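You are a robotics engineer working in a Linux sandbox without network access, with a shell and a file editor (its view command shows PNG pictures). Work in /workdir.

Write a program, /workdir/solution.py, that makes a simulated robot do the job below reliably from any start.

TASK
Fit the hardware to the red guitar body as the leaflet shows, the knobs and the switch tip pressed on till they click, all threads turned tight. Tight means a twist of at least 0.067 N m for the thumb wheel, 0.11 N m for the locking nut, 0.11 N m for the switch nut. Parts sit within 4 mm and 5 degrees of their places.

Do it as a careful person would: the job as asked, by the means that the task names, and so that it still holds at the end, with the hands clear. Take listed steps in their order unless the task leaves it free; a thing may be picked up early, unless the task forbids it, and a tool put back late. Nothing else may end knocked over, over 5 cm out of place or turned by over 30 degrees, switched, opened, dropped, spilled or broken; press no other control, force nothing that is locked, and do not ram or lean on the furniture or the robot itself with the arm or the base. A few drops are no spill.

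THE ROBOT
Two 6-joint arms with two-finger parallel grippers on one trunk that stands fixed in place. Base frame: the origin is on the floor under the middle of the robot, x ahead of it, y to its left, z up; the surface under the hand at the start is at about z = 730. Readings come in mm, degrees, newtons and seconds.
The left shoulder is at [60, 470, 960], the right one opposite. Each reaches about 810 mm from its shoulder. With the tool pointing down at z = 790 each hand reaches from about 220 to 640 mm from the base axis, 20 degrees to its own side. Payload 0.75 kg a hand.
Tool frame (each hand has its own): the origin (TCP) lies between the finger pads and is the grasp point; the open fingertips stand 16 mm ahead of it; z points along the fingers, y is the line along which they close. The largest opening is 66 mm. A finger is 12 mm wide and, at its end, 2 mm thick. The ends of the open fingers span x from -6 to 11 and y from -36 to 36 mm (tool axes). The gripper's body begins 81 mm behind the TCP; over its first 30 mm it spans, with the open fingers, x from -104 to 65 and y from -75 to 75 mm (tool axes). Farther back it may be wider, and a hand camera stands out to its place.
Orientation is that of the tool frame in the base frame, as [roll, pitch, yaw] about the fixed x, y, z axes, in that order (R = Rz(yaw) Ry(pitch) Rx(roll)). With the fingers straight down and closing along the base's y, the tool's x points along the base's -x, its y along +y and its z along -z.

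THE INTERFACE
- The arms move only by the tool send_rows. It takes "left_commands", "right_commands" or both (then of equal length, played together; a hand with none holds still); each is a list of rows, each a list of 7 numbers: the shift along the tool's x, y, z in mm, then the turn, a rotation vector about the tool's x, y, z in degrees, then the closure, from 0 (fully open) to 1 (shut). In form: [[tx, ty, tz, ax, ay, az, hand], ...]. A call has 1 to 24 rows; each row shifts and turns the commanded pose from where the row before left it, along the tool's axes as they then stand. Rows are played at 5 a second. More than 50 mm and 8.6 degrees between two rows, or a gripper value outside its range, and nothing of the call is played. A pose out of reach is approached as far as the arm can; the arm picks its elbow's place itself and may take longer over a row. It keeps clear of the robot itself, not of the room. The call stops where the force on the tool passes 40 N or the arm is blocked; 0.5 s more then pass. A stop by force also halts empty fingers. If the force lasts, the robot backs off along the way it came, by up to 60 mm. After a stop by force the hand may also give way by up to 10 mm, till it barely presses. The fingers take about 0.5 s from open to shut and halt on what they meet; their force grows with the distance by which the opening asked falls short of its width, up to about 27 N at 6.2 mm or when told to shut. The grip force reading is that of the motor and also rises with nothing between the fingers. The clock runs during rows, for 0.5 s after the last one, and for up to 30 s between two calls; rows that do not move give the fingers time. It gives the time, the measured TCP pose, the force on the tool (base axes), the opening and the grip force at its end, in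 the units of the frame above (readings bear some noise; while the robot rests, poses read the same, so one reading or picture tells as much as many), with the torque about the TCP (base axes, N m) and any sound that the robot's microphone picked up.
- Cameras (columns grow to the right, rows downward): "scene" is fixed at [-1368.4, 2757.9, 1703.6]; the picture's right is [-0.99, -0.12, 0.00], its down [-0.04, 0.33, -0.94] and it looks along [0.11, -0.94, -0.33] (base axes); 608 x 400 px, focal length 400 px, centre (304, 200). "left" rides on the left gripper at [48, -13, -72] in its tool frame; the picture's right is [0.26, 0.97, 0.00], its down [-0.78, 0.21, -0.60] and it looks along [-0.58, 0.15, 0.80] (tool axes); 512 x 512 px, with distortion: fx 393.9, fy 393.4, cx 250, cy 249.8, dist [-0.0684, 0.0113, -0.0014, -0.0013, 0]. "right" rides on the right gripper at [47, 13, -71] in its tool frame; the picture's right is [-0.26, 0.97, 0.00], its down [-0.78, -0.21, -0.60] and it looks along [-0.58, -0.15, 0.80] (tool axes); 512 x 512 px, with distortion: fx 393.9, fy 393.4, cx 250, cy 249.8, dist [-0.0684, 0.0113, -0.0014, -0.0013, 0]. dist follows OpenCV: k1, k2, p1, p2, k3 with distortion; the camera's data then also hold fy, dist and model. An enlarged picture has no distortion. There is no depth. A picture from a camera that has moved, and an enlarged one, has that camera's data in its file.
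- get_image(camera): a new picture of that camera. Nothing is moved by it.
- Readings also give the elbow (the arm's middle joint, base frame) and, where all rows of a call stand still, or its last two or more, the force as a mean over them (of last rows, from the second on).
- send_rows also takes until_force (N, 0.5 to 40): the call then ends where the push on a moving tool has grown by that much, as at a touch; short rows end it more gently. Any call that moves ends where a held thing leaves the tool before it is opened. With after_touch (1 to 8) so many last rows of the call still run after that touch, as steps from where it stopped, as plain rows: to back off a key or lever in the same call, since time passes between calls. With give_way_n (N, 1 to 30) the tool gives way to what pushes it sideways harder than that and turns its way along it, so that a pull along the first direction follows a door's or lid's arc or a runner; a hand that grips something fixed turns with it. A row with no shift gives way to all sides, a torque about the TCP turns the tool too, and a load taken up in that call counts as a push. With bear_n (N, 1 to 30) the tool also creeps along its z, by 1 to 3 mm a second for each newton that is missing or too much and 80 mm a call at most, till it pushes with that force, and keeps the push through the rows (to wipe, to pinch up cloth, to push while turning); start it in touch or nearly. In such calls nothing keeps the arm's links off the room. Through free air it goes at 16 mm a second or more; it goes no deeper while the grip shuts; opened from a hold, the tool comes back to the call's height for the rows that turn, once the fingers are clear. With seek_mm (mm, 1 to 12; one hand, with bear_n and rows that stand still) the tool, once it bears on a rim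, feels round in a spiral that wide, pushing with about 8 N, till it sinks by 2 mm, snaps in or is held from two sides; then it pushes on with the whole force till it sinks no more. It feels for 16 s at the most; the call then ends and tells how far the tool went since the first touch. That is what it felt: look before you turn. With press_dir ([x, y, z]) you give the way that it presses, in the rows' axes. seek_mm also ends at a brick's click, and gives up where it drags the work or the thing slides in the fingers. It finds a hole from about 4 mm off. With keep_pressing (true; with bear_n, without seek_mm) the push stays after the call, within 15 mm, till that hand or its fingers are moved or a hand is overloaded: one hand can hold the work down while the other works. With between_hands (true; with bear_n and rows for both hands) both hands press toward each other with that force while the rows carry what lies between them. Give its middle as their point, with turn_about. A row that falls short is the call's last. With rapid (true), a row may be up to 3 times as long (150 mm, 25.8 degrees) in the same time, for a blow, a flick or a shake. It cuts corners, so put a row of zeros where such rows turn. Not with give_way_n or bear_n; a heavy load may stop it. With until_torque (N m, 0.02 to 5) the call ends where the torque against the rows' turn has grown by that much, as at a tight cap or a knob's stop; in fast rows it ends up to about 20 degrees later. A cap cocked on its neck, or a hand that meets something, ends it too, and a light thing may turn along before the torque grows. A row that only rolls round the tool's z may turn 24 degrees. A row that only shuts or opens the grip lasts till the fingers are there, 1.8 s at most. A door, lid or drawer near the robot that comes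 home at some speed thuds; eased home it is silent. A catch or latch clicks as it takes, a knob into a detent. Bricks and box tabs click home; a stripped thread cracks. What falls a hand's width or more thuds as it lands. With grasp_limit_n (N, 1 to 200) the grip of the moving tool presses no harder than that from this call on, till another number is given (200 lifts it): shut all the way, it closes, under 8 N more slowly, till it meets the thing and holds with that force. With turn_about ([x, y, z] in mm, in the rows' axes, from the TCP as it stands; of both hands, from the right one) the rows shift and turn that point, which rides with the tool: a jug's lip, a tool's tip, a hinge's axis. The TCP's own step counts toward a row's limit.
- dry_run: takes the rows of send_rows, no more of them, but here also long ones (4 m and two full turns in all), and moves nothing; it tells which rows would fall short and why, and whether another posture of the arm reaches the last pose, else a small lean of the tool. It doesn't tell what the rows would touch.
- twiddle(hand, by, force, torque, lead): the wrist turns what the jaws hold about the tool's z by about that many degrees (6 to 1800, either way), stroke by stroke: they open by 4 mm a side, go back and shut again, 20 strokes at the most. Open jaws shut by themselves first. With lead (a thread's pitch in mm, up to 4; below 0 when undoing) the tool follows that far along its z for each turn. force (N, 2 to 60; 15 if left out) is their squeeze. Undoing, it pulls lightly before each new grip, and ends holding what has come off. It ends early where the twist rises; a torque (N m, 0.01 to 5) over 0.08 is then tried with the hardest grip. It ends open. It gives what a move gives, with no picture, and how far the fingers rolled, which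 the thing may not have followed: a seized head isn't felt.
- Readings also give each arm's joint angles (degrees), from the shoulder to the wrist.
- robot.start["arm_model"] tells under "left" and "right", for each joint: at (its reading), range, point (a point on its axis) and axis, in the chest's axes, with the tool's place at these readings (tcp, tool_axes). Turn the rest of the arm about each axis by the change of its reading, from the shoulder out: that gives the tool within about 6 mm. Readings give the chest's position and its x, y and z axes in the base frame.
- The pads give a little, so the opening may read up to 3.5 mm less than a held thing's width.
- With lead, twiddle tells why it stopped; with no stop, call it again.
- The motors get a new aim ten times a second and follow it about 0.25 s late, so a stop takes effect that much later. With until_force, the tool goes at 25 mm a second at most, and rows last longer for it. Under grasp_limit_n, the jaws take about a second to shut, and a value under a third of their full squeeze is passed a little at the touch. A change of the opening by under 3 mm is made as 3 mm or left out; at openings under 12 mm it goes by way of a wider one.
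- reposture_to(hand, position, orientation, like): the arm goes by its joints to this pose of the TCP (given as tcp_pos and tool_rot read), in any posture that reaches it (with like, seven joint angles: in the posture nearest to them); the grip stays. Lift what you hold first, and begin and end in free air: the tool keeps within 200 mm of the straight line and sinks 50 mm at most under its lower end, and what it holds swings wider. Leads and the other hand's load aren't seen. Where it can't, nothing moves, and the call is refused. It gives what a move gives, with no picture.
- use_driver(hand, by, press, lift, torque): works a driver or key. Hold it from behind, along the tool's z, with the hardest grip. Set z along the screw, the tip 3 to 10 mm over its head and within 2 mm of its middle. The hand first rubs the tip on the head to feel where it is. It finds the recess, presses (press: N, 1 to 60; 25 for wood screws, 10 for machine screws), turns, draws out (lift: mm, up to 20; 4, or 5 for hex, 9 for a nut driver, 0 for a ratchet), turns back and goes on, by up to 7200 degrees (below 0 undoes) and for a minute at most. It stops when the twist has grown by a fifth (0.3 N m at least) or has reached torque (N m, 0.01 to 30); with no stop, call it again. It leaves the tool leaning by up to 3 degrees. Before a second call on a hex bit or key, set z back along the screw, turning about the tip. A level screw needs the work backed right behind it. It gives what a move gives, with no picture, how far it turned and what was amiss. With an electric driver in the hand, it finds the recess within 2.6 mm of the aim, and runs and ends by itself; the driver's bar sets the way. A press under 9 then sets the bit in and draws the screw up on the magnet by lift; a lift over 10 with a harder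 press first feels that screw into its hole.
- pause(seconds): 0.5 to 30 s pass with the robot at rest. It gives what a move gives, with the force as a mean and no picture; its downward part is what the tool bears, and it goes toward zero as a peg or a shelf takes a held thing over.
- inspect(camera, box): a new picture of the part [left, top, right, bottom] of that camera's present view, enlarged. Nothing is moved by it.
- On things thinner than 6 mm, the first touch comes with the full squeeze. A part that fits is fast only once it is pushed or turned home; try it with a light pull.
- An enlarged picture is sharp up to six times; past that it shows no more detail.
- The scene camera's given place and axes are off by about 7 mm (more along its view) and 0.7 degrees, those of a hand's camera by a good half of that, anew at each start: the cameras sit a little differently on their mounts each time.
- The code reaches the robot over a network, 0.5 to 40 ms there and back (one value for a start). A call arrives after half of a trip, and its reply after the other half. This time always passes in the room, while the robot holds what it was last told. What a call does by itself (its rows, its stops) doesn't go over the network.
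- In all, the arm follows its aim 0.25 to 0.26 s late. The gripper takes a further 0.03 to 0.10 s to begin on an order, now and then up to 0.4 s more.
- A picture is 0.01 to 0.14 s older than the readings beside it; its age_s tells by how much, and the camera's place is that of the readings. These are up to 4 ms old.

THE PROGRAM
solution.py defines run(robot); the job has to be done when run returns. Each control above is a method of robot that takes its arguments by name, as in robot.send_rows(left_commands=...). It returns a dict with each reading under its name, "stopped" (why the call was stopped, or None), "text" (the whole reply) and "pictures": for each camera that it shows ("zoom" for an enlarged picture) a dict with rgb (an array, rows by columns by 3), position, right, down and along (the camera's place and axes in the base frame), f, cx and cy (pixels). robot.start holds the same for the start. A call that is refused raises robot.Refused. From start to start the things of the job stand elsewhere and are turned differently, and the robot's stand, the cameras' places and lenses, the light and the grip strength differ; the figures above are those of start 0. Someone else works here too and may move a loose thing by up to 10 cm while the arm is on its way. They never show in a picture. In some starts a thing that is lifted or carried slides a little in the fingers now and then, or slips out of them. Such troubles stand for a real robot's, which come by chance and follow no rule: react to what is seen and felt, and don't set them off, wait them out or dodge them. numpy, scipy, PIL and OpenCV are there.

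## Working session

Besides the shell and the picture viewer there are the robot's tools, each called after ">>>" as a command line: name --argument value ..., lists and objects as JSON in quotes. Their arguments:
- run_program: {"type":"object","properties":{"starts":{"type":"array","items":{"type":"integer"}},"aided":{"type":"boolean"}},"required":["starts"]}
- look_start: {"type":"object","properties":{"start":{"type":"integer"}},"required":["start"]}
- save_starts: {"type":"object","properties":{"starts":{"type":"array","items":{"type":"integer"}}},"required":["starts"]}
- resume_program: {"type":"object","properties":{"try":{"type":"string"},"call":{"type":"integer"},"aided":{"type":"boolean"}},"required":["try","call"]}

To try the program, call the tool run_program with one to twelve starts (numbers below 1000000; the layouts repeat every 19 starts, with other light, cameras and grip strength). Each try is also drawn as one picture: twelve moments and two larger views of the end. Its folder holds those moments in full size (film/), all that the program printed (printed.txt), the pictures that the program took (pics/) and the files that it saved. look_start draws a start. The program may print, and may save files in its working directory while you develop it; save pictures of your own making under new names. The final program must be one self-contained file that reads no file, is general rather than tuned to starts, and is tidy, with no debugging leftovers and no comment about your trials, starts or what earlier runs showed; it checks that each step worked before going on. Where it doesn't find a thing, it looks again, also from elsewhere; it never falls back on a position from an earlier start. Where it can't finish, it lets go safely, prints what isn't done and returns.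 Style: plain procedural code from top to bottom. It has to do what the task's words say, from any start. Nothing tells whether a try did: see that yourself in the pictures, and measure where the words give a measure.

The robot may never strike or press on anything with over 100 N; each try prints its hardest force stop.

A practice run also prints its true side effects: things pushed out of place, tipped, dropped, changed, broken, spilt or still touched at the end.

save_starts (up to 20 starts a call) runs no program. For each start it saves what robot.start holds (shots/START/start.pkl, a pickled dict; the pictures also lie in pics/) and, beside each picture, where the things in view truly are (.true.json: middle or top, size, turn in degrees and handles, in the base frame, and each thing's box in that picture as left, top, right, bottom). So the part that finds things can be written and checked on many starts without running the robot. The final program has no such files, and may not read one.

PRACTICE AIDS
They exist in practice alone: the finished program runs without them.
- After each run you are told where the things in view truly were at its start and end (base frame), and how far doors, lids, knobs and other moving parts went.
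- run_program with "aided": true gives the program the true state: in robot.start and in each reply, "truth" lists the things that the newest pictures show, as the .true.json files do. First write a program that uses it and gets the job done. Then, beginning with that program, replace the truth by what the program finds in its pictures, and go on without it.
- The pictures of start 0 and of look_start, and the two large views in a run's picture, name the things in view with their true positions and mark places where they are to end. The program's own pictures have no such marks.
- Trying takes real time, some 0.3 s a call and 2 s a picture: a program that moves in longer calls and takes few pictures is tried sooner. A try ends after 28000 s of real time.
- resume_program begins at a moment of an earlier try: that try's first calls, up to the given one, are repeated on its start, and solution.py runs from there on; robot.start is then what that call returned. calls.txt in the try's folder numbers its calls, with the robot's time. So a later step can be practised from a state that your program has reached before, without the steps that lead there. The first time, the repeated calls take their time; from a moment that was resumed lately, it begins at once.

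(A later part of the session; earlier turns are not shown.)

```bash
cd /workdir/dev; ls; wc -l src/*; cat build.sh; cat src/a_core.py
```

```text
ba.py
base0.py
build.sh
dist.npy
fba.py
gba.pkl
gba.py
gba2.pkl
gtop.png
kin.py
layouts.pkl
mont.py
nba.py
o1.py
o10.py
o11.py
o12.py
o13.py
o14.py
o2.py
o3.py
o4.py
o5.py
o6.py
o7.py
o8.py
o9.py
off.py
outline0.npy
outline1.npy
src
src_0
t1.py
t2.py
t3.py
t4.py
t5.py
t6.py
t7.py
t8.py
t9.py
vis0.py
x0.py
x1.py
x10.py
x11.py
x12.py
x13.py
x13b.py
x14.py
x15.py
x16.py
x16b.py
x17.py
x17b.py
x2.py
x20.py
x21.py
x3.py
x4.py
x5.py
x6.py
x7.py
x8.py
x9.py
xc.py
  305 src/a_core.py
  210 src/b_models.py
  333 src/c_arm.py
   65 src/d_find.py
   56 src/e_body.py
  169 src/f_pick.py
  219 src/g_fit.py
   70 src/h_job.py
   75 src/z_dev.py
 1502 total
#!/bin/bash
# build.sh [experiment.py [checkpoint.pkl]] ; with "final" the plain program
cd /workdir/dev
if [ "$1" = final ]; then cat src/[a-y]_*.py > ../solution.py; exit; fi
cat src/[a-z]_*.py > ../solution.py
if [ -n "$2" ]; then python3 -c "
import base64,sys,pickle,zlib;b=open('$2','rb').read();print('BLOB=__import__(\"zlib\").decompress(__import__(\"base64\").b64decode(\"'+base64.b64encode(zlib.compress(b)).decode()+'\"))');print('call',pickle.loads(b)[3],file=sys.stderr)" >> ../solution.py; fi
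cat $1 >> ../solution.py
python3 -m pyflakes ../solution.py 2>/dev/null | grep -v "redefin\|imported but"; python3 -m py_compile ../solution.py
"""Fits the hardware to the red guitar body in the order of the leaflet.

Poses are 4 x 4 matrices in mm.  A thing's frame has its origin under its middle and x along
its length; the body's frame lies on its top, between the bridge posts, with y toward the tail.
"""
import cv2
import numpy as np
from scipy.optimize import least_squares
from scipy.spatial.transform import Rotation

inv = np.linalg.inv
norm = np.linalg.norm

HANDS = ("left", "right")
OTHER = {"left": "right", "right": "left"}
SHOULDER = {"left": np.array([60.0, 470.0]), "right": np.array([60.0, -470.0])}
FULL_OPENING = 66.0
FINGER_END = 15.6
BENCH_Z, BOARD_Z, BODY_Z = 730.0, 739.0, 778.0


# ------------------------------------------------------------------ poses

def spin(vector):
    return Rotation.from_rotvec(vector, degrees=True).as_matrix()


def frame(rotation, place):
    pose = np.eye(4)
    pose[:3, :3], pose[:3, 3] = rotation, place
    return pose


def level(x, y, z, yaw=0.0):
    return frame(spin([0, 0, yaw]), [x, y, z])


def nudge(pose, step):
    """The pose after a turn (degrees) and a shift (mm) in its own axes."""
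    return pose @ frame(spin(step[:3]), step[3:])


def difference(a, b):
    """The step that nudges a onto b."""
    d = inv(a) @ b
    return np.r_[Rotation.from_matrix(d[:3, :3]).as_rotvec(degrees=True), d[:3, 3]]


def shifted(pose, offset):
    return frame(pose[:3, :3], pose[:3, 3] + offset)


def raised(pose, height):
    return shifted(pose, [0, 0, height])


def apply(pose, points):
    return np.asarray(points, float) @ pose[:3, :3].T + pose[:3, 3]


def heading(pose):
    return np.degrees(np.arctan2(pose[1, 0], pose[0, 0]))


def levelled(pose, z):
    return level(*pose[:2, 3], z, heading(pose))


def unit(angle):
    return np.array([np.cos(np.radians(angle)), np.sin(np.radians(angle)), 0])


def wrap(angle, period=360.0):
    return (angle + period / 2) % period - period / 2


def pointing(point, yaw, lean=0.0, depth=0.0):
    """Tool pose with the spot `depth` ahead of the TCP at `point`.

    The fingers point down and lean toward `yaw`; the camera is on the other side.
    """
    rotation = spin([0, 0, yaw]) @ spin([0, -lean, 0]) @ np.diag([-1.0, 1.0, -1.0])
    return frame(rotation, np.asarray(point, float) - depth * rotation[:, 2])


# ------------------------------------------------------------------ edge models
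# A model is a table with one row for each edge point: place, tangent, outward direction and the
# colour by which the inside exceeds the outside (zero where any contrast will do).

ANY = np.zeros(3)
BRIGHT = np.array([1.0, 1.0, 1.0]) / 3
PALE = np.array([0.0, 0.5, 0.5])
RED = np.array([1.0, 0.0, 0.0])
BLUE = np.array([0.0, 0.0, 1.0])


def edge_rows(points, tangent, outward, colour):
    return np.hstack([np.broadcast_to(v, points.shape) for v in (points, tangent, outward, colour)])


def circle(x, y, z, radius, colour, count=24):
    a = (np.arange(count) + 0.5) * 2 * np.pi / count
    out = np.c_[np.cos(a), np.sin(a), 0 * a]
    return edge_rows([x, y, z] + radius * out, np.cross([0, 0, 1], out), out, colour)


def segment(a, b, outward, colour, count):
    a, b = np.asarray(a, float), np.asarray(b, float)
    t = (np.arange(count)[:, None] + 0.5) / count
    return edge_rows(a + t * (b - a), (b - a) / norm(b - a), np.asarray(outward, float), colour)


def polygon(corners, z, colour, pitch):
    """Edges of a level polygon whose corners run anticlockwise."""
    corners = np.c_[corners, np.full(len(corners), z)]
    sides = np.roll(corners, -1, 0) - corners
    return np.vstack([segment(a, a + d, np.array([d[1], -d[0], 0]) / norm(d), colour,
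                              max(2, int(norm(d) / pitch))) for a, d in zip(corners, sides)])


def rectangle(half_x, half_y, z, colour, pitch=3.0, y=0.0, corner=0.0):
    rows = polygon([[-half_x, y - half_y], [half_x, y - half_y], [half_x, y + half_y],
                    [-half_x, y + half_y]], z, colour, pitch)
    return rows[(np.abs(rows[:, 0]) < half_x - corner) | (np.abs(rows[:, 1] - y) < half_y - corner)
                | (corner == 0)]


def flanks(eye, x, y, radius, low, high, colour, count):
    """The two sides of an upright cylinder as the eye sees them."""
    toward = eye[:2] - [x, y]
    swing = np.arccos(min(radius / norm(toward), 1.0))
    rows = []
    for a in np.arctan2(toward[1], toward[0]) + np.array([-swing, swing]):
        out = np.array([np.cos(a), np.sin(a), 0])
        foot = [x, y, 0] + radius * out
        rows.append(segment(foot + [0, 0, low], foot + [0, 0, high], out, colour, count))
    return np.vstack(rows)


def clear_of(rows, eye, x, y, radius, low, high):
    """The rows that neither hide behind an upright cylinder nor stand in front of it."""
    ray = rows[:, :3] - eye
    fall = np.minimum(ray[:, 2], -1e-6)
    start = eye[:2] - [x, y]
    t = -(ray[:, :2] @ start) / np.maximum((ray[:, :2] ** 2).sum(1), 1e-9)
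    t = np.clip(t, (high - eye[2]) / fall, (low - eye[2]) / fall)
    return rows[norm(start + t[:, None] * ray[:, :2], axis=1) > radius]


def far_side(rows, eye, least=0.0):
    """The rows whose outside faces away from the eye."""
    away = rows[:, :2] - eye[:2]
    return rows[(rows[:, 6:8] * away).sum(1) > least * norm(away, axis=1)]


def moved(rows, pose):
    ways = (rows[:, 3:9].reshape(-1, 3) @ pose[:3, :3].T).reshape(-1, 6)
    return np.hstack([apply(pose, rows[:, :3]), ways, rows[:, 9:]])


def hollow(rows):
    """The same edges around a hole."""
    return rows * np.repeat([1, 1, -1, 1], 3)


def skyline(rows, eye, low):
    """The outline of an upright prism: its top edge behind, its lower edge in front."""
    rows = rows.copy()
    rows[(rows[:, 6:8] * (eye[:2] - rows[:, :2])).sum(1) > 0, 2] = low
    return rows


def turned_outline(eye, profile, colour):
    """The outline of a convex round thing, given as (radius, height) pairs."""
    points = np.vstack([circle(0, 0, z, radius, colour, 36)[:, :3] for radius, z in profile])
    cast = (points[:, :2] - eye[:2]) / (eye[2] - points[:, 2:])
    ring = points[cv2.convexHull(np.float32(cast), returnPoints=False)[:, 0]]
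    middle = points.mean(0)
    return np.vstack([segment(a, b, (a + b) / 2 - middle, colour, int(norm(b - a) / 1.5) + 1)
                      for a, b in zip(ring, np.roll(ring, -1, 0))])


# ------------------------------------------------------------------ finding models in pictures

def project(view, camera, points):
    """Pixels of the points for a camera pose given in the points' frame."""
    p = (points - camera[:3, 3]) @ camera[:3, :3]
    depth = np.maximum(p[..., 2], 1e-3)
    x, y = p[..., 0] / depth, p[..., 1] / depth
    k1, k2, p1, p2, k3 = view["dist"]
    r2 = np.minimum(x * x + y * y, 2.0)
    k = 1 + r2 * (k1 + r2 * (k2 + r2 * k3))
    u = x * k + 2 * p1 * x * y + p2 * (r2 + 2 * x * x)
    v = y * k + p1 * (r2 + 2 * y * y) + 2 * p2 * x * y
    return np.stack([view["cx"] + view["f"] * u, view["cy"] + view["fy"] * v], -1)


def in_sight(view, camera, points):
    p = (points - camera[:3, 3]) @ camera[:3, :3]
    pixels = project(view, camera, points)
    ok = (np.abs(p[..., :2]).max(-1) < p[..., 2]) & (pixels > 4).all(-1) & (pixels < 507).all(-1)
    at = np.clip(pixels, 0, 511).astype(int)
    return ok & (view["mask"][at[..., 1], at[..., 0]] == 0)


def sample(image, pixels):
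    pixels = np.clip(pixels, -1e4, 1e4).astype(np.float32)
    return cv2.remap(image, pixels[..., 0], pixels[..., 1], cv2.INTER_LINEAR,
                     borderMode=cv2.BORDER_REPLICATE)


def edge_normals(view, camera, rows):
    pixels = project(view, camera, rows[:, :3])
    along = project(view, camera, rows[:, :3] + 0.1 * rows[:, 3:6]) - pixels
    out = project(view, camera, rows[:, :3] + 0.1 * rows[:, 6:9]) - pixels
    normals = along[:, ::-1] * [1, -1] / (norm(along, axis=1)[:, None] + 1e-12)
    return pixels, normals * np.where((normals * out).sum(1) < 0, -1, 1)[:, None]


def nearest_edges(view, rows, pixels, normals, reach):
    """For each row the offset along its normal to the best edge, and whether there is one."""
    steps = np.arange(-reach - 1, reach + 1.01, 0.5)
    profile = sample(view["image"], pixels[:, None] + steps[None, :, None] * normals[:, None])
    fall = profile[:, :-2] - profile[:, 2:]
    colour = rows[:, None, 9:]
    fall = np.where(colour.any(-1), (fall * colour).sum(-1), np.sqrt((fall ** 2).mean(-1)))
    steps, middle = steps[2:-2], fall[:, 1:-1]
    peaks = (middle >= fall[:, :-2]) & (middle > fall[:, 2:]) & (middle > 3.0)
    merit = np.where(peaks, middle * np.exp(-0.5 * (steps / reach) ** 2), 0)
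    i, j = np.arange(len(rows)), merit.argmax(1)
    a, b, c = fall[i, j], fall[i, j + 1], fall[i, j + 2]
    offsets = steps[j] + 0.5 * np.clip(0.5 * (a - c) / np.minimum(a - 2 * b + c, -1e-6), -1, 1)
    return offsets, merit[i, j] > 0


def fit(view, model, guess, spread, reaches=(7, 5, 3, 2, 2)):
    """Moves a model onto the picture's edges; `spread` is how far off the guess may be.

    Gives the pose, its information matrix, the count of rows in sight and the share that match.
    """
    pose, prior = guess, np.diag(1 / np.asarray(spread, float) ** 2)
    for reach in reaches:
        camera = inv(pose) @ view["camera"]
        rows = model(camera[:3, 3])
        rows = rows[in_sight(view, camera, rows[:, :3])]
        if len(rows) < 6:
            return {"pose": guess, "information": np.zeros((6, 6)), "count": 0, "share": 0.0}
        pixels, normals = edge_normals(view, camera, rows)
        offsets, found = nearest_edges(view, rows, pixels, normals, reach)
        goals = pixels + offsets[:, None] * normals

        def misses(at):
            return ((project(view, inv(at) @ view["camera"], rows[:, :3]) - goals) * normals).sum(1)

        for _ in range(3):
            miss = misses(pose)
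            slope = np.array([misses(nudge(pose, 0.01 * e)) - miss for e in np.eye(6)]).T / 0.01
            weight = found / (1 + (miss / (0.3 * reach)) ** 2)
            information = (slope.T * weight) @ slope
            pull = slope.T @ (weight * miss) + prior @ difference(guess, pose)
            pose = nudge(pose, -np.linalg.solve(information + prior, pull))
    share = np.mean(found & (np.abs(misses(pose)) < 1.2))
    return {"pose": pose, "information": information, "count": len(rows), "share": share}


def scan(view, rows, around, reach, turns, cell, keep=1):
    """Slides and turns a flat model over the plane of `around`; gives the best (score, pose)s."""
    height = np.median(rows[:, 2])
    margin = int(norm(rows[:, :2], axis=1).max() / cell) + 2
    span = int(reach / cell)
    ticks = np.arange(-span - margin, span + margin + 0.6, 0.5) * cell - cell / 4
    grid = np.stack([*np.meshgrid(ticks, ticks, indexing="ij"), np.full([len(ticks)] * 2, height)], -1)
    camera = inv(around) @ view["camera"]
    blur = max(0.3, 0.3 * cell * view["f"] / norm(camera[:3, 3]))
    top = sample(cv2.GaussianBlur(view["image"], (0, 0), blur), project(view, camera, grid))
    size = (len(ticks) // 2,) * 2
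    top = cv2.GaussianBlur(cv2.resize(top, size, interpolation=cv2.INTER_AREA), (0, 0), 0.6)
    seen = cv2.resize(np.float32(in_sight(view, camera, grid)), size, interpolation=cv2.INTER_AREA)
    seen = cv2.erode(np.float32(seen > 0.99), np.ones((3, 3)))
    slope = [cv2.Sobel(top, -1, 0, 1) / 8, cv2.Sobel(top, -1, 1, 0) / 8]
    scale = seen / (np.sqrt((slope[0] ** 2 + slope[1] ** 2).mean(-1)) + 4)
    maps, best = {}, []
    for turn in turns:
        turned = spin([0, 0, turn])[:2, :2]
        cells = np.round(rows[:, :2] @ turned.T / cell).astype(int) + margin
        ways = np.round((np.degrees(np.arctan2(rows[:, 7], rows[:, 6])) + turn) / 15).astype(int) % 24
        score = np.zeros((2 * span + 1,) * 2, np.float32)
        for (i, j), way, colour in zip(cells, ways, rows[:, 9:]):
            key = (way, *colour)
            if key not in maps:
                a = np.radians(15 * way)
                fall = -(slope[0] * np.cos(a) + slope[1] * np.sin(a))
                across = np.sqrt(((slope[1] * np.cos(a) - slope[0] * np.sin(a)) ** 2).mean(-1))
                fall = fall @ colour if colour.any() else np.sqrt((fall ** 2).mean(-1))
                maps[key] = np.float32((fall - 0.7 * across) * scale)
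            score += maps[key][i:i + 2 * span + 1, j:j + 2 * span + 1]
        for _ in range(keep):
            i, j = np.unravel_index(score.argmax(), score.shape)
            best.append((score[i, j] / len(rows), (i - span) * cell, (j - span) * cell, turn))
            cv2.circle(score, (int(j), int(i)), int(8 / cell), -1e6, -1)
    chosen = []
    for found in sorted(best, reverse=True):
        if all(np.hypot(found[1] - c[1], found[2] - c[2]) > 8 for c in chosen):
            chosen.append(found)
    return [(score, around @ level(x, y, 0, turn)) for score, x, y, turn in chosen[:keep]]
```

```bash
cd /workdir/dev; cat src/b_models.py
```

```text
# ------------------------------------------------------------------ the things of the job

POSTS = [(-37, 0), (37, 0)]
STUDS = [(-41, 46), (41, 46)]
POTS = [(-92, 12), (-128, 52), (-84, 88), (-116, 126)]
CAVITIES = [(0, -44), (0, -136)]
SWITCH = (-82, -111)
TAIL = (5, 118)
BOARD_HALF = (150, 110)
BODY_OUTLINE = np.array([
    (0, 176.7), (-24.9, 174.9), (-54.8, 171.6), (-79.6, 166.7), (-102, 159), (-124.8, 144.7),
    (-142.4, 124.6), (-153.6, 99.9), (-157.8, 75), (-156.6, 49.9), (-150.3, 24.5), (-137.6, -0.9),
    (-124.3, -25.9), (-114.2, -47.8), (-110.3, -67.5), (-114, -89.8), (-121.4, -114.6),
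    (-127.5, -139.9), (-130.1, -165), (-126.7, -190.2), (-118.4, -208.8), (-106.1, -217.8),
    (-95.8, -212.7), (-87.6, -195.2), (-76.3, -178.2), (-60, -166.9), (-45.5, -172.5),
    (-36.5, -189.8), (-35, -218), (34.1, -220.6), (40.7, -201.7), (55, -192.2), (69.4, -196.8),
    (83.4, -218.2), (95.3, -240.7), (108.5, -248.4), (120.3, -240.5), (128.9, -219.9),
    (132.7, -190), (129.8, -160), (122.6, -130.1), (113.2, -100.1), (108.9, -75), (113, -50.3),
    (123.4, -25.2), (136, 0.5), (147.6, 25.5), (154, 50.1), (155.9, 75), (150.7, 99.6),
    (138.8, 123.3), (121.1, 141.6), (98.7, 157.4), (76.9, 166.2), (52.4, 172.8), (25, 175.9)])


def finger_edges(eye, opening):
    rows = []
    for side in (-1, 1):
        y = side * opening / 2
        if side * (y - eye[1]) > 3:
            front, back = np.array([8.3, y, 15.5]), np.array([-1.6, y, 15.6])
            inner = np.array([-19.6, y + side * 4.96, -34.4])
            corner, outer = front + [0, side * 1.6, 0], np.array([18.4, y + side * 23.5, -34.5])
            rows += [segment(back + 0.08 * (inner - back), inner, [-1, -side, 0], -BRIGHT, 20),
                     segment(0.9 * front + 0.1 * back, 0.1 * front + 0.9 * back, [0, -side, 1], -BRIGHT, 12),
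                     segment(corner + 0.05 * (outer - corner), corner + 0.7 * (outer - corner),
                             [1, 0, 1], -BRIGHT, 20)]
    return np.vstack(rows)


def finger_corners(opening, side):
    y = opening / 2
    corners = [(x, y + dy, z) for xs, dys, z in (((-1.6, 8.3), (0, 2), 15.6), ((-19.6, 18.4), (4.8, 24), -34),
                                                 ((-26, 27), (6.5, 45), -52)) for x in xs for dy in dys]
    return np.array(corners) * [1, side, 1]


def screw_edges(eye, x, y, flange, flange_z, radius, top):
    shank = np.vstack([flanks(eye, x, y, radius, flange_z, top, PALE, 10),
                       far_side(circle(x, y, top, radius, PALE, 16), eye, 0.2)])
    return np.vstack([clear_of(circle(x, y, flange_z, flange, PALE), eye, x, y, radius + 0.6, flange_z, top + 1),
                      clear_of(shank, eye, x, y, flange + 0.8, flange_z, flange_z)])


def pot_edges(eye, x, y):
    a = np.radians(60 * np.arange(6))
    nut = polygon(np.c_[x + 6.6 * np.cos(a), y + 6.6 * np.sin(a)], 2, PALE, 1.6)
    return np.vstack([clear_of(nut, eye, x, y, 3.6, 2, 16),
                      clear_of(circle(x, y, 14.9, 2.95, PALE, 16), eye, x, y, 6.9, 2, 2)])


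def switch_edges(eye, parts):
    """The switch with so many of its parts on."""
    x, y = SWITCH
    lever = circle(x, y, 26.1, 1.7, PALE, 12)
    if parts:
        washer = clear_of(circle(x, y, 2.3, 17.5, BLUE, 24), eye, x, y, 5.5, 10, 36)
        return np.vstack([washer, clear_of(lever, eye, x, y, 10.5, 0, 10)]) if parts < 3 else washer
    return np.vstack([clear_of(lever, eye, x, y, 6.3, 0, 10), flanks(eye, x, y, 6, 1, 7, PALE, 5),
                      clear_of(far_side(circle(x, y, 10.7, 5.15, PALE), eye), eye, x, y, 2.6, 10, 28)])


def body_outline():
    before, after, beyond = (np.roll(BODY_OUTLINE, by, 0) for by in (1, -1, -2))
    points = np.hstack([BODY_OUTLINE, (9 * (BODY_OUTLINE + after) - before - beyond) / 16]).reshape(-1, 2)
    points = np.c_[points, np.zeros(len(points))]
    along = np.roll(points, -1, 0) - np.roll(points, 1, 0)
    along /= norm(along, axis=1)[:, None]
    rows = edge_rows(points, along, np.cross(along, [0, 0, 1]), ANY)
    return rows[(np.abs(rows[:, 0]) > 40) | (rows[:, 1] > 0)]


def part_edges(part, pose, eye):
    return moved(KINDS[part["kind"]]["edges"](apply(inv(pose), eye)), pose)


def body_edges(eye):
    """The edges of the body as it now is, with the parts that have been fitted."""
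    fitted = [part for part in PARTS if part["fitted"]]
    taken = [part["spot"] for part in fitted]
    rows = [body_outline(), switch_edges(eye, taken.count(SWITCH))]
    rows += [rectangle(43, 20, 0, -RED, 4, y) for x, y in CAVITIES if (x, y) not in taken]
    rows += [screw_edges(eye, x, y, 5, 4.4, 2.5, 20) for x, y in POSTS if (x, y) not in taken]
    rows += [screw_edges(eye, x, y, 6.5, 3.4, 3, 23) for x, y in STUDS if (0, 46) not in taken]
    rows += [screw_edges(eye, x, y, 3.6, 14.5, 3, 23) for x, y in STUDS if (0, 46) in taken and (x, y) not in taken]
    rows += [pot_edges(eye, x, y) for x, y in POTS if (x, y) not in taken]
    rows += [part_edges(part, raised(part["place"], KINDS[part["kind"]]["home"]), eye)
             for part in fitted if KINDS[part["kind"]].get("landmark")]
    return np.vstack(rows)


def wheel_edges(eye):
    rim = circle(0, 0, 5, 9.3, ANY, 36)
    return np.vstack([skyline(rim, eye, 0), far_side(hollow(rim), eye, 0.3), circle(0, 0, 5, 2.75, ANY, 12)])


def locking_nut_edges(eye):
    return circle(0, 0, 12, 8.55, ANY, 36)


def washer_edges(eye):
    return np.vstack([skyline(circle(0, 0, 2.3, 17.5, BLUE, 40), eye, 0.4), circle(0, 0, 2.3, 6.4, -BLUE, 16)])


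def switch_nut_edges(eye):
    return np.vstack([circle(0, 0, 8.1, 9.65, ANY, 30), circle(0, 0, 8.1, 6.1, -BLUE, 20)])


def knob_edges(eye):
    return np.vstack([turned_outline(eye, [(12.8, 0), (12.9, 12.5), (12, 15.6)], ANY),
                      circle(0, 0, 15.6, 12, ANY, 30)])


def tip_edges(eye):
    middle = np.array([0, 0, 14.7])
    facing = Rotation.align_vectors([middle - eye], [[0, 0, 1]])[0].as_matrix()
    ball = moved(circle(0, 0, 0, 5.5, ANY, 32), frame(facing, middle))
    foot = hollow(far_side(hollow(circle(0, 0, 0, 4.8, ANY, 36)), eye, 0.2))
    rows = np.vstack([ball[ball[:, 2] > 13.6], foot, flanks(eye, 0, 0, 4.8, 0, 7, ANY, 5)])
    rows[::2, 9:] = BLUE - RED
    return rows


def ring_edges(eye):
    return np.vstack([skyline(rectangle(47, 23.4, 7.2, BLUE, 3, corner=3), eye, 0.2),
                      skyline(hollow(rectangle(35.5, 19.6, 7.2, BLUE, 3, corner=2)), eye, 0.2)])


def pole_edges(colour):
    return np.vstack([circle(10.2 * (i - 2.5), y, 25, 2.45, colour, 8) for i in range(6) for y in (-9.6, 9.6)])


def open_pickup_edges(eye):
    return np.vstack([pole_edges(BRIGHT), far_side(rectangle(34.6, 19, 24.6, ANY, 3, corner=7), eye, -0.1)])


def covered_pickup_edges(eye):
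    return np.vstack([pole_edges(-BRIGHT), rectangle(34.4, 18.7, 24.4, ANY, 3, corner=3)])


def bridge_edges(eye):
    return np.vstack([circle(x, 0, 9, 3.1, ANY, 18) for x in (-37, 37)] + [rectangle(43.3, 6.5, 9, ANY)])


def tailpiece_edges(eye):
    return np.vstack([circle(x, 0, 11, 3.6, ANY, 18) for x in (-41, 41)] + [rectangle(51, 9.5, 11, ANY)])


def board_edges(eye):
    return np.vstack([rectangle(*BOARD_HALF, 0, ANY, 6)] + [part_edges(part, level(*part["slot"]), eye)
                                                           for part in PARTS if part["slot"]])


# size: length, width and height.  grip: how far the fingertips stay over the part's underside.
# Heights of the underside over the body: entry, where it may first touch; rest, where a light push
# takes it; home, where it ends.  beyond: how far past its rest it is pushed.  room: how far the
# fingers may open round it.  landmark: once fitted it helps to find the body.
# Threads: twist, what makes it tight; run, its degrees from rest to home; squeeze, the grip to turn it.
WHEEL = {"edges": wheel_edges, "size": (19, 19, 5), "grip": -2.0, "entry": 21, "rest": 8, "home": 5.4,
         "twist": 0.067, "run": 1080, "squeeze": 22, "strokes": 1}
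PICKUP = {"size": (84, 38, 25), "grip": 16.5, "entry": 0, "rest": -14, "home": -14, "landmark": True}
KNOB = {"edges": knob_edges, "size": (26, 26, 16), "grip": 4.0, "entry": 16, "rest": 4.3, "home": 3,
        "clicks": True, "landmark": True}
KINDS = {
    "thumb wheel": WHEEL,
    "bridge": {"edges": bridge_edges, "size": (87, 13, 12), "grip": 2.5, "entry": 21, "rest": 10, "home": 10},
    "tailpiece": {"edges": tailpiece_edges, "size": (102, 19, 15), "grip": 3.0,
                  "entry": 24, "rest": 3.5, "home": 3.5},
    "locking nut": {"edges": locking_nut_edges, "size": (17, 17, 13.5), "grip": 6.0, "landmark": True,
                    "entry": 24, "rest": 20.3, "home": 15, "twist": 0.11, "run": 2160, "squeeze": 200, "strokes": 4},
    "open-coil pickup": {**PICKUP, "edges": open_pickup_edges},
    "covered pickup": {**PICKUP, "edges": covered_pickup_edges},
    "switch washer": {"edges": washer_edges, "size": (35, 35, 2.3), "grip": -2.0,
                      "entry": 11, "rest": 3, "home": 0, "beyond": 0},
    "pickup ring": {"edges": ring_edges, "size": (94, 47, 7), "grip": 1.5,
                    "entry": 11, "rest": 0, "home": 0, "room": 4, "beyond": 0.5},
    "switch nut": {"edges": switch_nut_edges, "size": (20, 20, 8), "grip": 1.5, "landmark": True,
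                   "entry": 11.5, "rest": 8.5, "home": 2, "twist": 0.11, "run": 2160, "squeeze": 26, "strokes": 3},
    "volume knob": {**KNOB, "gold": True},
    "tone knob": {**KNOB, "gold": False},
    "switch tip": {"edges": tip_edges, "size": (11, 11, 20), "grip": 7.0, "swivel": 8,
                   "entry": 27.5, "rest": 21.5, "home": 15.5, "clicks": True},
}

# In the leaflet's order: kind, its spot on the body, its slot on the parts board (None: on the bench).
STEPS = [
    ("thumb wheel", POSTS[1], (-60, 84, 8)), ("thumb wheel", POSTS[0], (-60, 28, 8)),
    ("bridge", (0, 0), None), ("tailpiece", (0, 46), None),
    ("locking nut", STUDS[1], (-60, -28, 0)), ("locking nut", STUDS[0], (-60, -84, 0)),
    ("open-coil pickup", CAVITIES[0], None), ("covered pickup", CAVITIES[1], None),
    ("switch washer", SWITCH, (0, 70, 8)),
    ("pickup ring", CAVITIES[0], (90, 50, 7)), ("pickup ring", CAVITIES[1], (90, -50, 7)),
    ("switch nut", SWITCH, (0, 0, 8)),
    ("volume knob", POTS[0], (-120, 84, 0)), ("volume knob", POTS[1], (-120, -28, 0)),
    ("tone knob", POTS[2], (-120, 28, 0)), ("tone knob", POTS[3], (-120, -84, 0)),
    ("switch tip", SWITCH, (0, -65, 0)),
]

PARTS = []
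ARMS = {}
WORLD = {}
```

```bash
cd /workdir/dev; cat src/c_arm.py
```

```text
# ------------------------------------------------------------------ arm model

# How far the readings may be off (degrees): five joint zeros, three sags, and the tool's own axes.
ERROR_SPREAD = np.array([0.6, 0.8, 0.8, 0.6, 0.8, 0.5, 0.5, 0.5, 0.3, 0.3, 4.0])


def chain(hand, joints):
    """Tool pose, Jacobian (base axes, per degree) and axis points for six joint angles."""
    model = ARMS[hand]["model"]
    pose, axes, points = frame(np.eye(3), WORLD["chest"]), [], []
    for i, angle in zip((0, 1, 3, 4, 5, 6), joints):
        axis, point = np.array(model["axis"][i]) / norm(model["axis"][i]), np.array(model["point"][i])
        axes.append(pose[:3, :3] @ axis)
        points.append(apply(pose, point))
        turn = spin(axis * (angle - model["at"][i]))
        pose = pose @ frame(turn, point - turn @ point)
    pose = pose @ frame(np.array(model["tool_axes"]).T, model["tcp"])
    axes, points = np.array(axes), np.array(points)
    return pose, np.hstack([axes, np.radians(np.cross(axes, pose[:3, 3] - points))]).T, points


def read_joints(hand):
    return np.array(WORLD["reply"][hand + "_joint angles"])[[0, 1, 3, 4, 5, 6]]


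def read_pose(hand):
    reply = WORLD["reply"]
    rotation = Rotation.from_euler("xyz", reply[hand + "_tool_rot"], degrees=True).as_matrix()
    return frame(rotation, reply[hand + "_tcp_pos"])


def joints_for(hand, pose, near=None):
    joints = read_joints(hand) if near is None else near
    for _ in range(16):
        at, jacobian, _ = chain(hand, joints)
        miss = (difference(at, pose).reshape(2, 3) @ at[:3, :3].T).ravel()
        step = np.linalg.solve(jacobian.T @ jacobian + 0.01 * np.eye(6), jacobian.T @ miss)
        joints = joints + step * min(1, 20 / (np.abs(step).max() + 1e-9))
        if np.abs(step).max() < 0.005:
            break
    return joints


def error_basis(hand, joints):
    """What each of the arm's first eight errors does to the tool, in the tool's axes."""
    pose, jacobian, points = chain(hand, joints)
    jacobian = np.kron(np.eye(2), pose[:3, :3].T) @ jacobian
    out = norm(np.vstack([points, pose[:3, 3]])[:, :2] - SHOULDER[hand], axis=1)
    levers = [(out[4] - out[1]) / 500, (out[4] - out[2]) / 300, (out[6] - out[4]) / 200]
    return np.hstack([jacobian[:, :5], jacobian[:, [1, 2, 4]] * levers])


def correction(basis, errors):
    return nudge(np.eye(4), basis @ errors[:8]) @ frame(spin(errors[8:]), np.zeros(3))


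def tool_pose(hand):
    """Where the tool truly is, as far as the pictures have shown."""
    return read_pose(hand) @ correction(error_basis(hand, read_joints(hand)), ARMS[hand]["errors"])


def as_read(hand, pose):
    """The reading at which the tool truly stands at the pose."""
    return pose @ inv(correction(error_basis(hand, joints_for(hand, pose)), ARMS[hand]["errors"]))


def stretch(hand, pose):
    """Distance from the shoulder to the wrist; the arm is straight at 606."""
    return norm(apply(pose, [0, 0, -200]) - [*SHOULDER[hand], 960])


def within_reach(hand, pose, most=592.0):
    while stretch(hand, pose) > most:
        inward = SHOULDER[hand] - apply(pose, [0, 0, -200])[:2]
        pose = shifted(pose, [*(2 * inward / norm(inward)), 0])
    return pose


def outward(hand, point):
    """The yaw that points from the shoulder to the point."""
    d = np.asarray(point)[:2] - SHOULDER[hand]
    return np.degrees(np.arctan2(d[1], d[0]))


# ------------------------------------------------------------------ moving

def gripping(hand, part):
    return -3.5 < WORLD["reply"][hand + "_opening"] - KINDS[part["kind"]]["size"][1] < 1.5


def send(**arguments):
    """Sends rows and takes note of clicks and of parts that have left the fingers."""
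    reply = WORLD["reply"] = WORLD["robot"].send_rows(**arguments)
    WORLD["clicks"] += any(sound in str(reply.get("heard")) for sound in ("snap", "click"))
    for hand, arm in ARMS.items():
        if arm["holds"] and not gripping(hand, arm["holds"]):
            arm["holds"]["pose"] = tool_pose(hand) @ arm["holds"]["in_tool"]
            arm["holds"] = None
    return reply


def line(start, end, step=40.0, turn=7.5):
    d = difference(start, end)
    count = max(1, int(np.ceil(max(norm(d[3:]) / step, norm(d[:3]) / turn))))
    return [nudge(start, d * i / count) for i in range(1, count + 1)]


def play(paths, **options):
    """Sends paths of equal length, one for each hand; tells whether they ran to their end."""
    for first in range(0, len(next(iter(paths.values()))), 24):
        commands = {}
        for hand, path in paths.items():
            arm, rows = ARMS[hand], []
            for pose in path[first:first + 24]:
                d = difference(arm["aim"], pose).round(6)
                rows.append([*map(float, d[3:]), *map(float, d[:3]), float(1 - arm["opening"] / FULL_OPENING)])
                arm["aim"] = pose
            commands[hand + "_commands"] = rows
        reply = send(**commands, **options)
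        if reply["stopped"] or any("out of reach" in key for key in reply):
            for hand in paths:
                ARMS[hand]["aim"] = read_pose(hand)
            return False
    return True


def through(hand, poses, step=40.0):
    """The path in straight lines through true poses."""
    path = [ARMS[hand]["aim"]]
    for pose in poses:
        path += line(path[-1], as_read(hand, pose), step)
    return path[1:]


def friction(hand, pose):
    """By how many degrees each joint's friction holds it back."""
    out = norm(pose[:2, 3] - SHOULDER[hand])
    return np.array([0.12, np.interp(out, [300, 480], [0.55, 0.78]), 0.35, 0.08, 0.18, 0.05])


def glide(hand, poses, step=40.0, free=True, **options):
    """Takes the tool in straight lines through true poses, with each joint's aim leading by its friction.

    A move through free air also teaches the steady part of the joints' lag.
    """
    arm, path = ARMS[hand], [read_pose(hand)]
    for pose in poses:
        path += line(path[-1], as_read(hand, pose), step)
    joints = joints_for(hand, path[0])
    way = np.clip((joints_for(hand, arm["aim"]) - joints - arm["lag"]) / friction(hand, path[0]), -1, 1)
    aims = [arm["aim"]]
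    for pose in path[1:]:
        before, joints = joints, joints_for(hand, pose, joints)
        way = np.clip(way + (joints - before) / 0.02, -1, 1)
        lead = arm["lag"] + way * friction(hand, pose)
        for at in ([before, joints] if len(aims) == 1 else [joints]):
            aims += line(aims[-1], chain(hand, at + lead)[0], 49, 8.4)
    done = play({hand: aims[1:] + aims[-1:]}, **options)
    if done and free:
        gain = np.interp(norm((path[-1] - read_pose(hand))[:3, 3]), [1.2, 3], [0.3, 1])
        arm["lag"] = arm["lag"] + gain * (joints - joints_for(hand, read_pose(hand)))
    return done


def set_opening(hand, opening, **options):
    ARMS[hand]["opening"] = float(np.clip(opening, 0, FULL_OPENING))
    play({hand: [ARMS[hand]["aim"]]}, **options)


def lower(hand, pose, before=(), rise=24.0, **options):
    """Comes down on a pose, always in the same way, so that the joints' friction acts alike."""
    side = spin([0, 0, outward(hand, pose[:3, 3])]) @ [0, 4, 0]
    top = within_reach(hand, shifted(raised(pose, rise), side), 601)
    return glide(hand, [*before, top, *(raised(pose, share * rise) for share in (0.65, 0.35, 0.15, 0.04, 0))], **options)


def settle(hand, pose, tolerance, strokes=6):
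    """Repeats the down stroke until the tool rests on the pose; asks for less as it goes."""
    for stroke in range(strokes):
        if not lower(hand, pose):
            return False
        miss = difference(pose, tool_pose(hand))
        allowed = tolerance * (1 + 0.15 * stroke)
        if norm(miss[3:5]) < allowed and abs(miss[5]) < 0.6 + allowed and norm(miss[:3]) < 1.5:
            return True
    return False


def travel(hand, pose, height=865.0):
    """Goes up, across and down to a pose."""
    here = tool_pose(hand)
    way = []
    if norm(here[:2, 3] - pose[:2, 3]) > 30 or norm(difference(here, pose)[:3]) > 10:
        way = [within_reach(hand, raised(p, max(0, height - p[2, 3])), 598) for p in (here, raised(pose, 24))]
    return lower(hand, pose, way)


def rise(hand, height):
    """Lifts the tool straight up, gently at first."""
    here = tool_pose(hand)
    heights = [h for h in (1.5, 4, 8, 14, 22) if h < height] + [height]
    return glide(hand, [within_reach(hand, raised(here, h), 602) for h in heights], 20, free=height > 10)


def ease(hand):
    """Takes the load off the joints where they stand."""
    arm = ARMS[hand]
    return play({hand: line(arm["aim"], chain(hand, joints_for(hand, read_pose(hand)) + arm["lag"])[0])})


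def roll(hand, angle, rate=23.0, **options):
    """Turns the tool about its own z and nothing else."""
    count = int(np.ceil(abs(angle) / rate)) or 1
    aim = ARMS[hand]["aim"]
    return play({hand: [aim @ level(0, 0, 0, angle * i / count) for i in range(1, count + 1)]}, **options)


def park(hand):
    pose = pointing([290, 330 if hand == "left" else -350, 930], 0)
    if norm((tool_pose(hand) - pose)[:3, 3]) > 40:
        travel(hand, pose)


# ------------------------------------------------------------------ looking

def cover(view, points):
    """Masks out the convex thing with these corners."""
    ahead = (points - view["camera"][:3, 3]) @ view["camera"][:3, 2] > 3
    pixels = np.int32(np.clip(project(view, view["camera"], points[ahead]), -5000, 5000))
    hull = cv2.convexHull(pixels)
    cv2.fillConvexPoly(view["mask"], hull, 1)
    cv2.polylines(view["mask"], [hull], True, 1, 6)


def look(hand, fingers_too=False):
    arm = ARMS[hand]
    picture = WORLD["robot"].get_image(camera=hand)["pictures"][hand]
    view = {key: picture[key] for key in ("f", "fy", "cx", "cy", "dist")}
    view.update(hand=hand, read=read_pose(hand), basis=error_basis(hand, read_joints(hand)),
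                tool=tool_pose(hand), opening=WORLD["reply"][hand + "_opening"],
                image=cv2.GaussianBlur(np.float32(picture["rgb"]), (0, 0), 0.8),
                mask=np.zeros((512, 512), np.uint8))
    view["camera"] = view["tool"] @ arm["mount"]
    if not fingers_too:
        for side in (-1, 1):
            cover(view, apply(view["tool"], finger_corners(view["opening"], side)))
    return view


def find_fingers(view):
    """The pose of the true camera mount's error, from the fingers' edges."""
    mount = ARMS[view["hand"]]["mount"]
    rows = moved(finger_edges(mount[:3, 3], view["opening"]), inv(mount))
    view = {**view, "camera": np.eye(4)}
    normals = edge_normals(view, np.eye(4), rows)[1]
    light = np.log(view["image"].max(-1) + 15)
    shifts = np.mgrid[-12:13, -12:13, -27:28:3].reshape(3, -1).T
    pixels = project(view, np.eye(4), rows[:, :3] + shifts[:, None])
    score = sum(np.clip(sample(light, pixels + gap * normals) - sample(light, pixels - gap * normals), 0, 0.7)
                for gap in (3, 6)).mean(1)
    guess = frame(np.eye(3), shifts[score.argmax()])
    return fit(view, lambda eye: rows, guess, [0.3, 0.3, 0.3, 20, 20, 20], (9, 6, 4, 3, 2, 2))


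def calibrate_camera(hand):
    """Finds where the camera sits on the hand; tells whether the fingers were seen well."""
    information, pull, good = np.diag([11.0, 11, 11, 0.01, 0.01, 0.01]), np.zeros(6), 0
    for x, y in ((290, 330 if hand == "left" else 450), (260, 560), (380, 400)):
        travel(hand, pointing([x, np.copysign(y, SHOULDER[hand][1]), 940], 0))
        for opening in (34, 48, 66):
            set_opening(hand, opening)
            found = find_fingers(look(hand, fingers_too=True))
            if found["share"] > 0.7:
                information = information + found["information"]
                pull += (found["information"] + np.diag([11.0, 11, 11, 0, 0, 0])) @ difference(np.eye(4), found["pose"])
                good += 1
        if good >= 2:
            ARMS[hand]["mount"] = ARMS[hand]["mount"] @ inv(nudge(np.eye(4), np.linalg.solve(information, pull)))
            return True
    return False


def calibrate_arms():
    """Fits the arms' errors and the big things' poses to all that has been seen of them."""
    sightings, stands = WORLD["sightings"], WORLD["stands"]
    count = len(ERROR_SPREAD)

    def unpack(x):
        errors = dict(zip(HANDS, x[:2 * count].reshape(2, count)))
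        return errors, [nudge(s["pose"], d) for s, d in zip(stands, x[2 * count:].reshape(-1, 6))]

    def misses(x):
        errors, poses = unpack(x)
        out = [errors[hand] / ERROR_SPREAD for hand in HANDS]
        for stand, pose in zip(stands, poses):
            out.append([*(pose[:2, 2] / np.radians(stand["tilt"])), (pose[2, 3] - stand["z"]) / (5 * stand["tilt"])])
        for s in sightings:
            seen = s["read"] @ correction(s["basis"], errors[s["hand"]]) @ s["in_tool"]
            out.append(s["weight"] @ difference(seen, poses[s["stand"]]))
        return np.concatenate(out)

    start = np.r_[ARMS["left"]["errors"], ARMS["right"]["errors"], np.zeros(6 * len(stands))]
    errors, poses = unpack(least_squares(misses, start, loss="soft_l1", f_scale=2, max_nfev=8).x)
    for hand in HANDS:
        ARMS[hand]["errors"] = errors[hand]
    for stand, pose in zip(stands, poses):
        stand["pose"] = pose


def note_sighting(view, name, found):
    """Files a good view of the body or the board; a thing that has moved begins a new stand."""
    thing = WORLD[name]
    earlier = sum(sighting["hand"] == view["hand"] for sighting in WORLD["sightings"])
    if thing["stand"] is None or norm((found["pose"] - thing["pose"])[:2, 3]) > max(60 / 2 ** earlier, 10):
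        thing["stand"] = len(WORLD["stands"])
        WORLD["stands"].append({"pose": found["pose"], "z": thing["z"], "tilt": thing["tilt"]})
    doubt = inv(found["information"] + 1e-4 * np.eye(6)) + np.diag([0.05] * 3 + [0.25] * 3) ** 2
    WORLD["sightings"].append({"hand": view["hand"], "read": view["read"], "basis": view["basis"],
                               "in_tool": inv(view["tool"]) @ found["pose"], "stand": thing["stand"],
                               "weight": np.linalg.cholesky(inv(doubt)).T})
    calibrate_arms()
    for thing in (WORLD["body"], WORLD["board"]):
        if thing["stand"] is not None:
            thing["pose"] = WORLD["stands"][thing["stand"]]["pose"]


def viewpoint(hand, point, distance, yaw, lean=0.0):
    """A tool pose from which the point lies between the open fingers in the picture."""
    pose = pointing(point, yaw, lean)
    ray = np.array([-0.42, 0, 0.91])
    return within_reach(hand, pose @ frame(np.eye(3), -np.array([47, 0, -71]) - distance * ray), 585)
```

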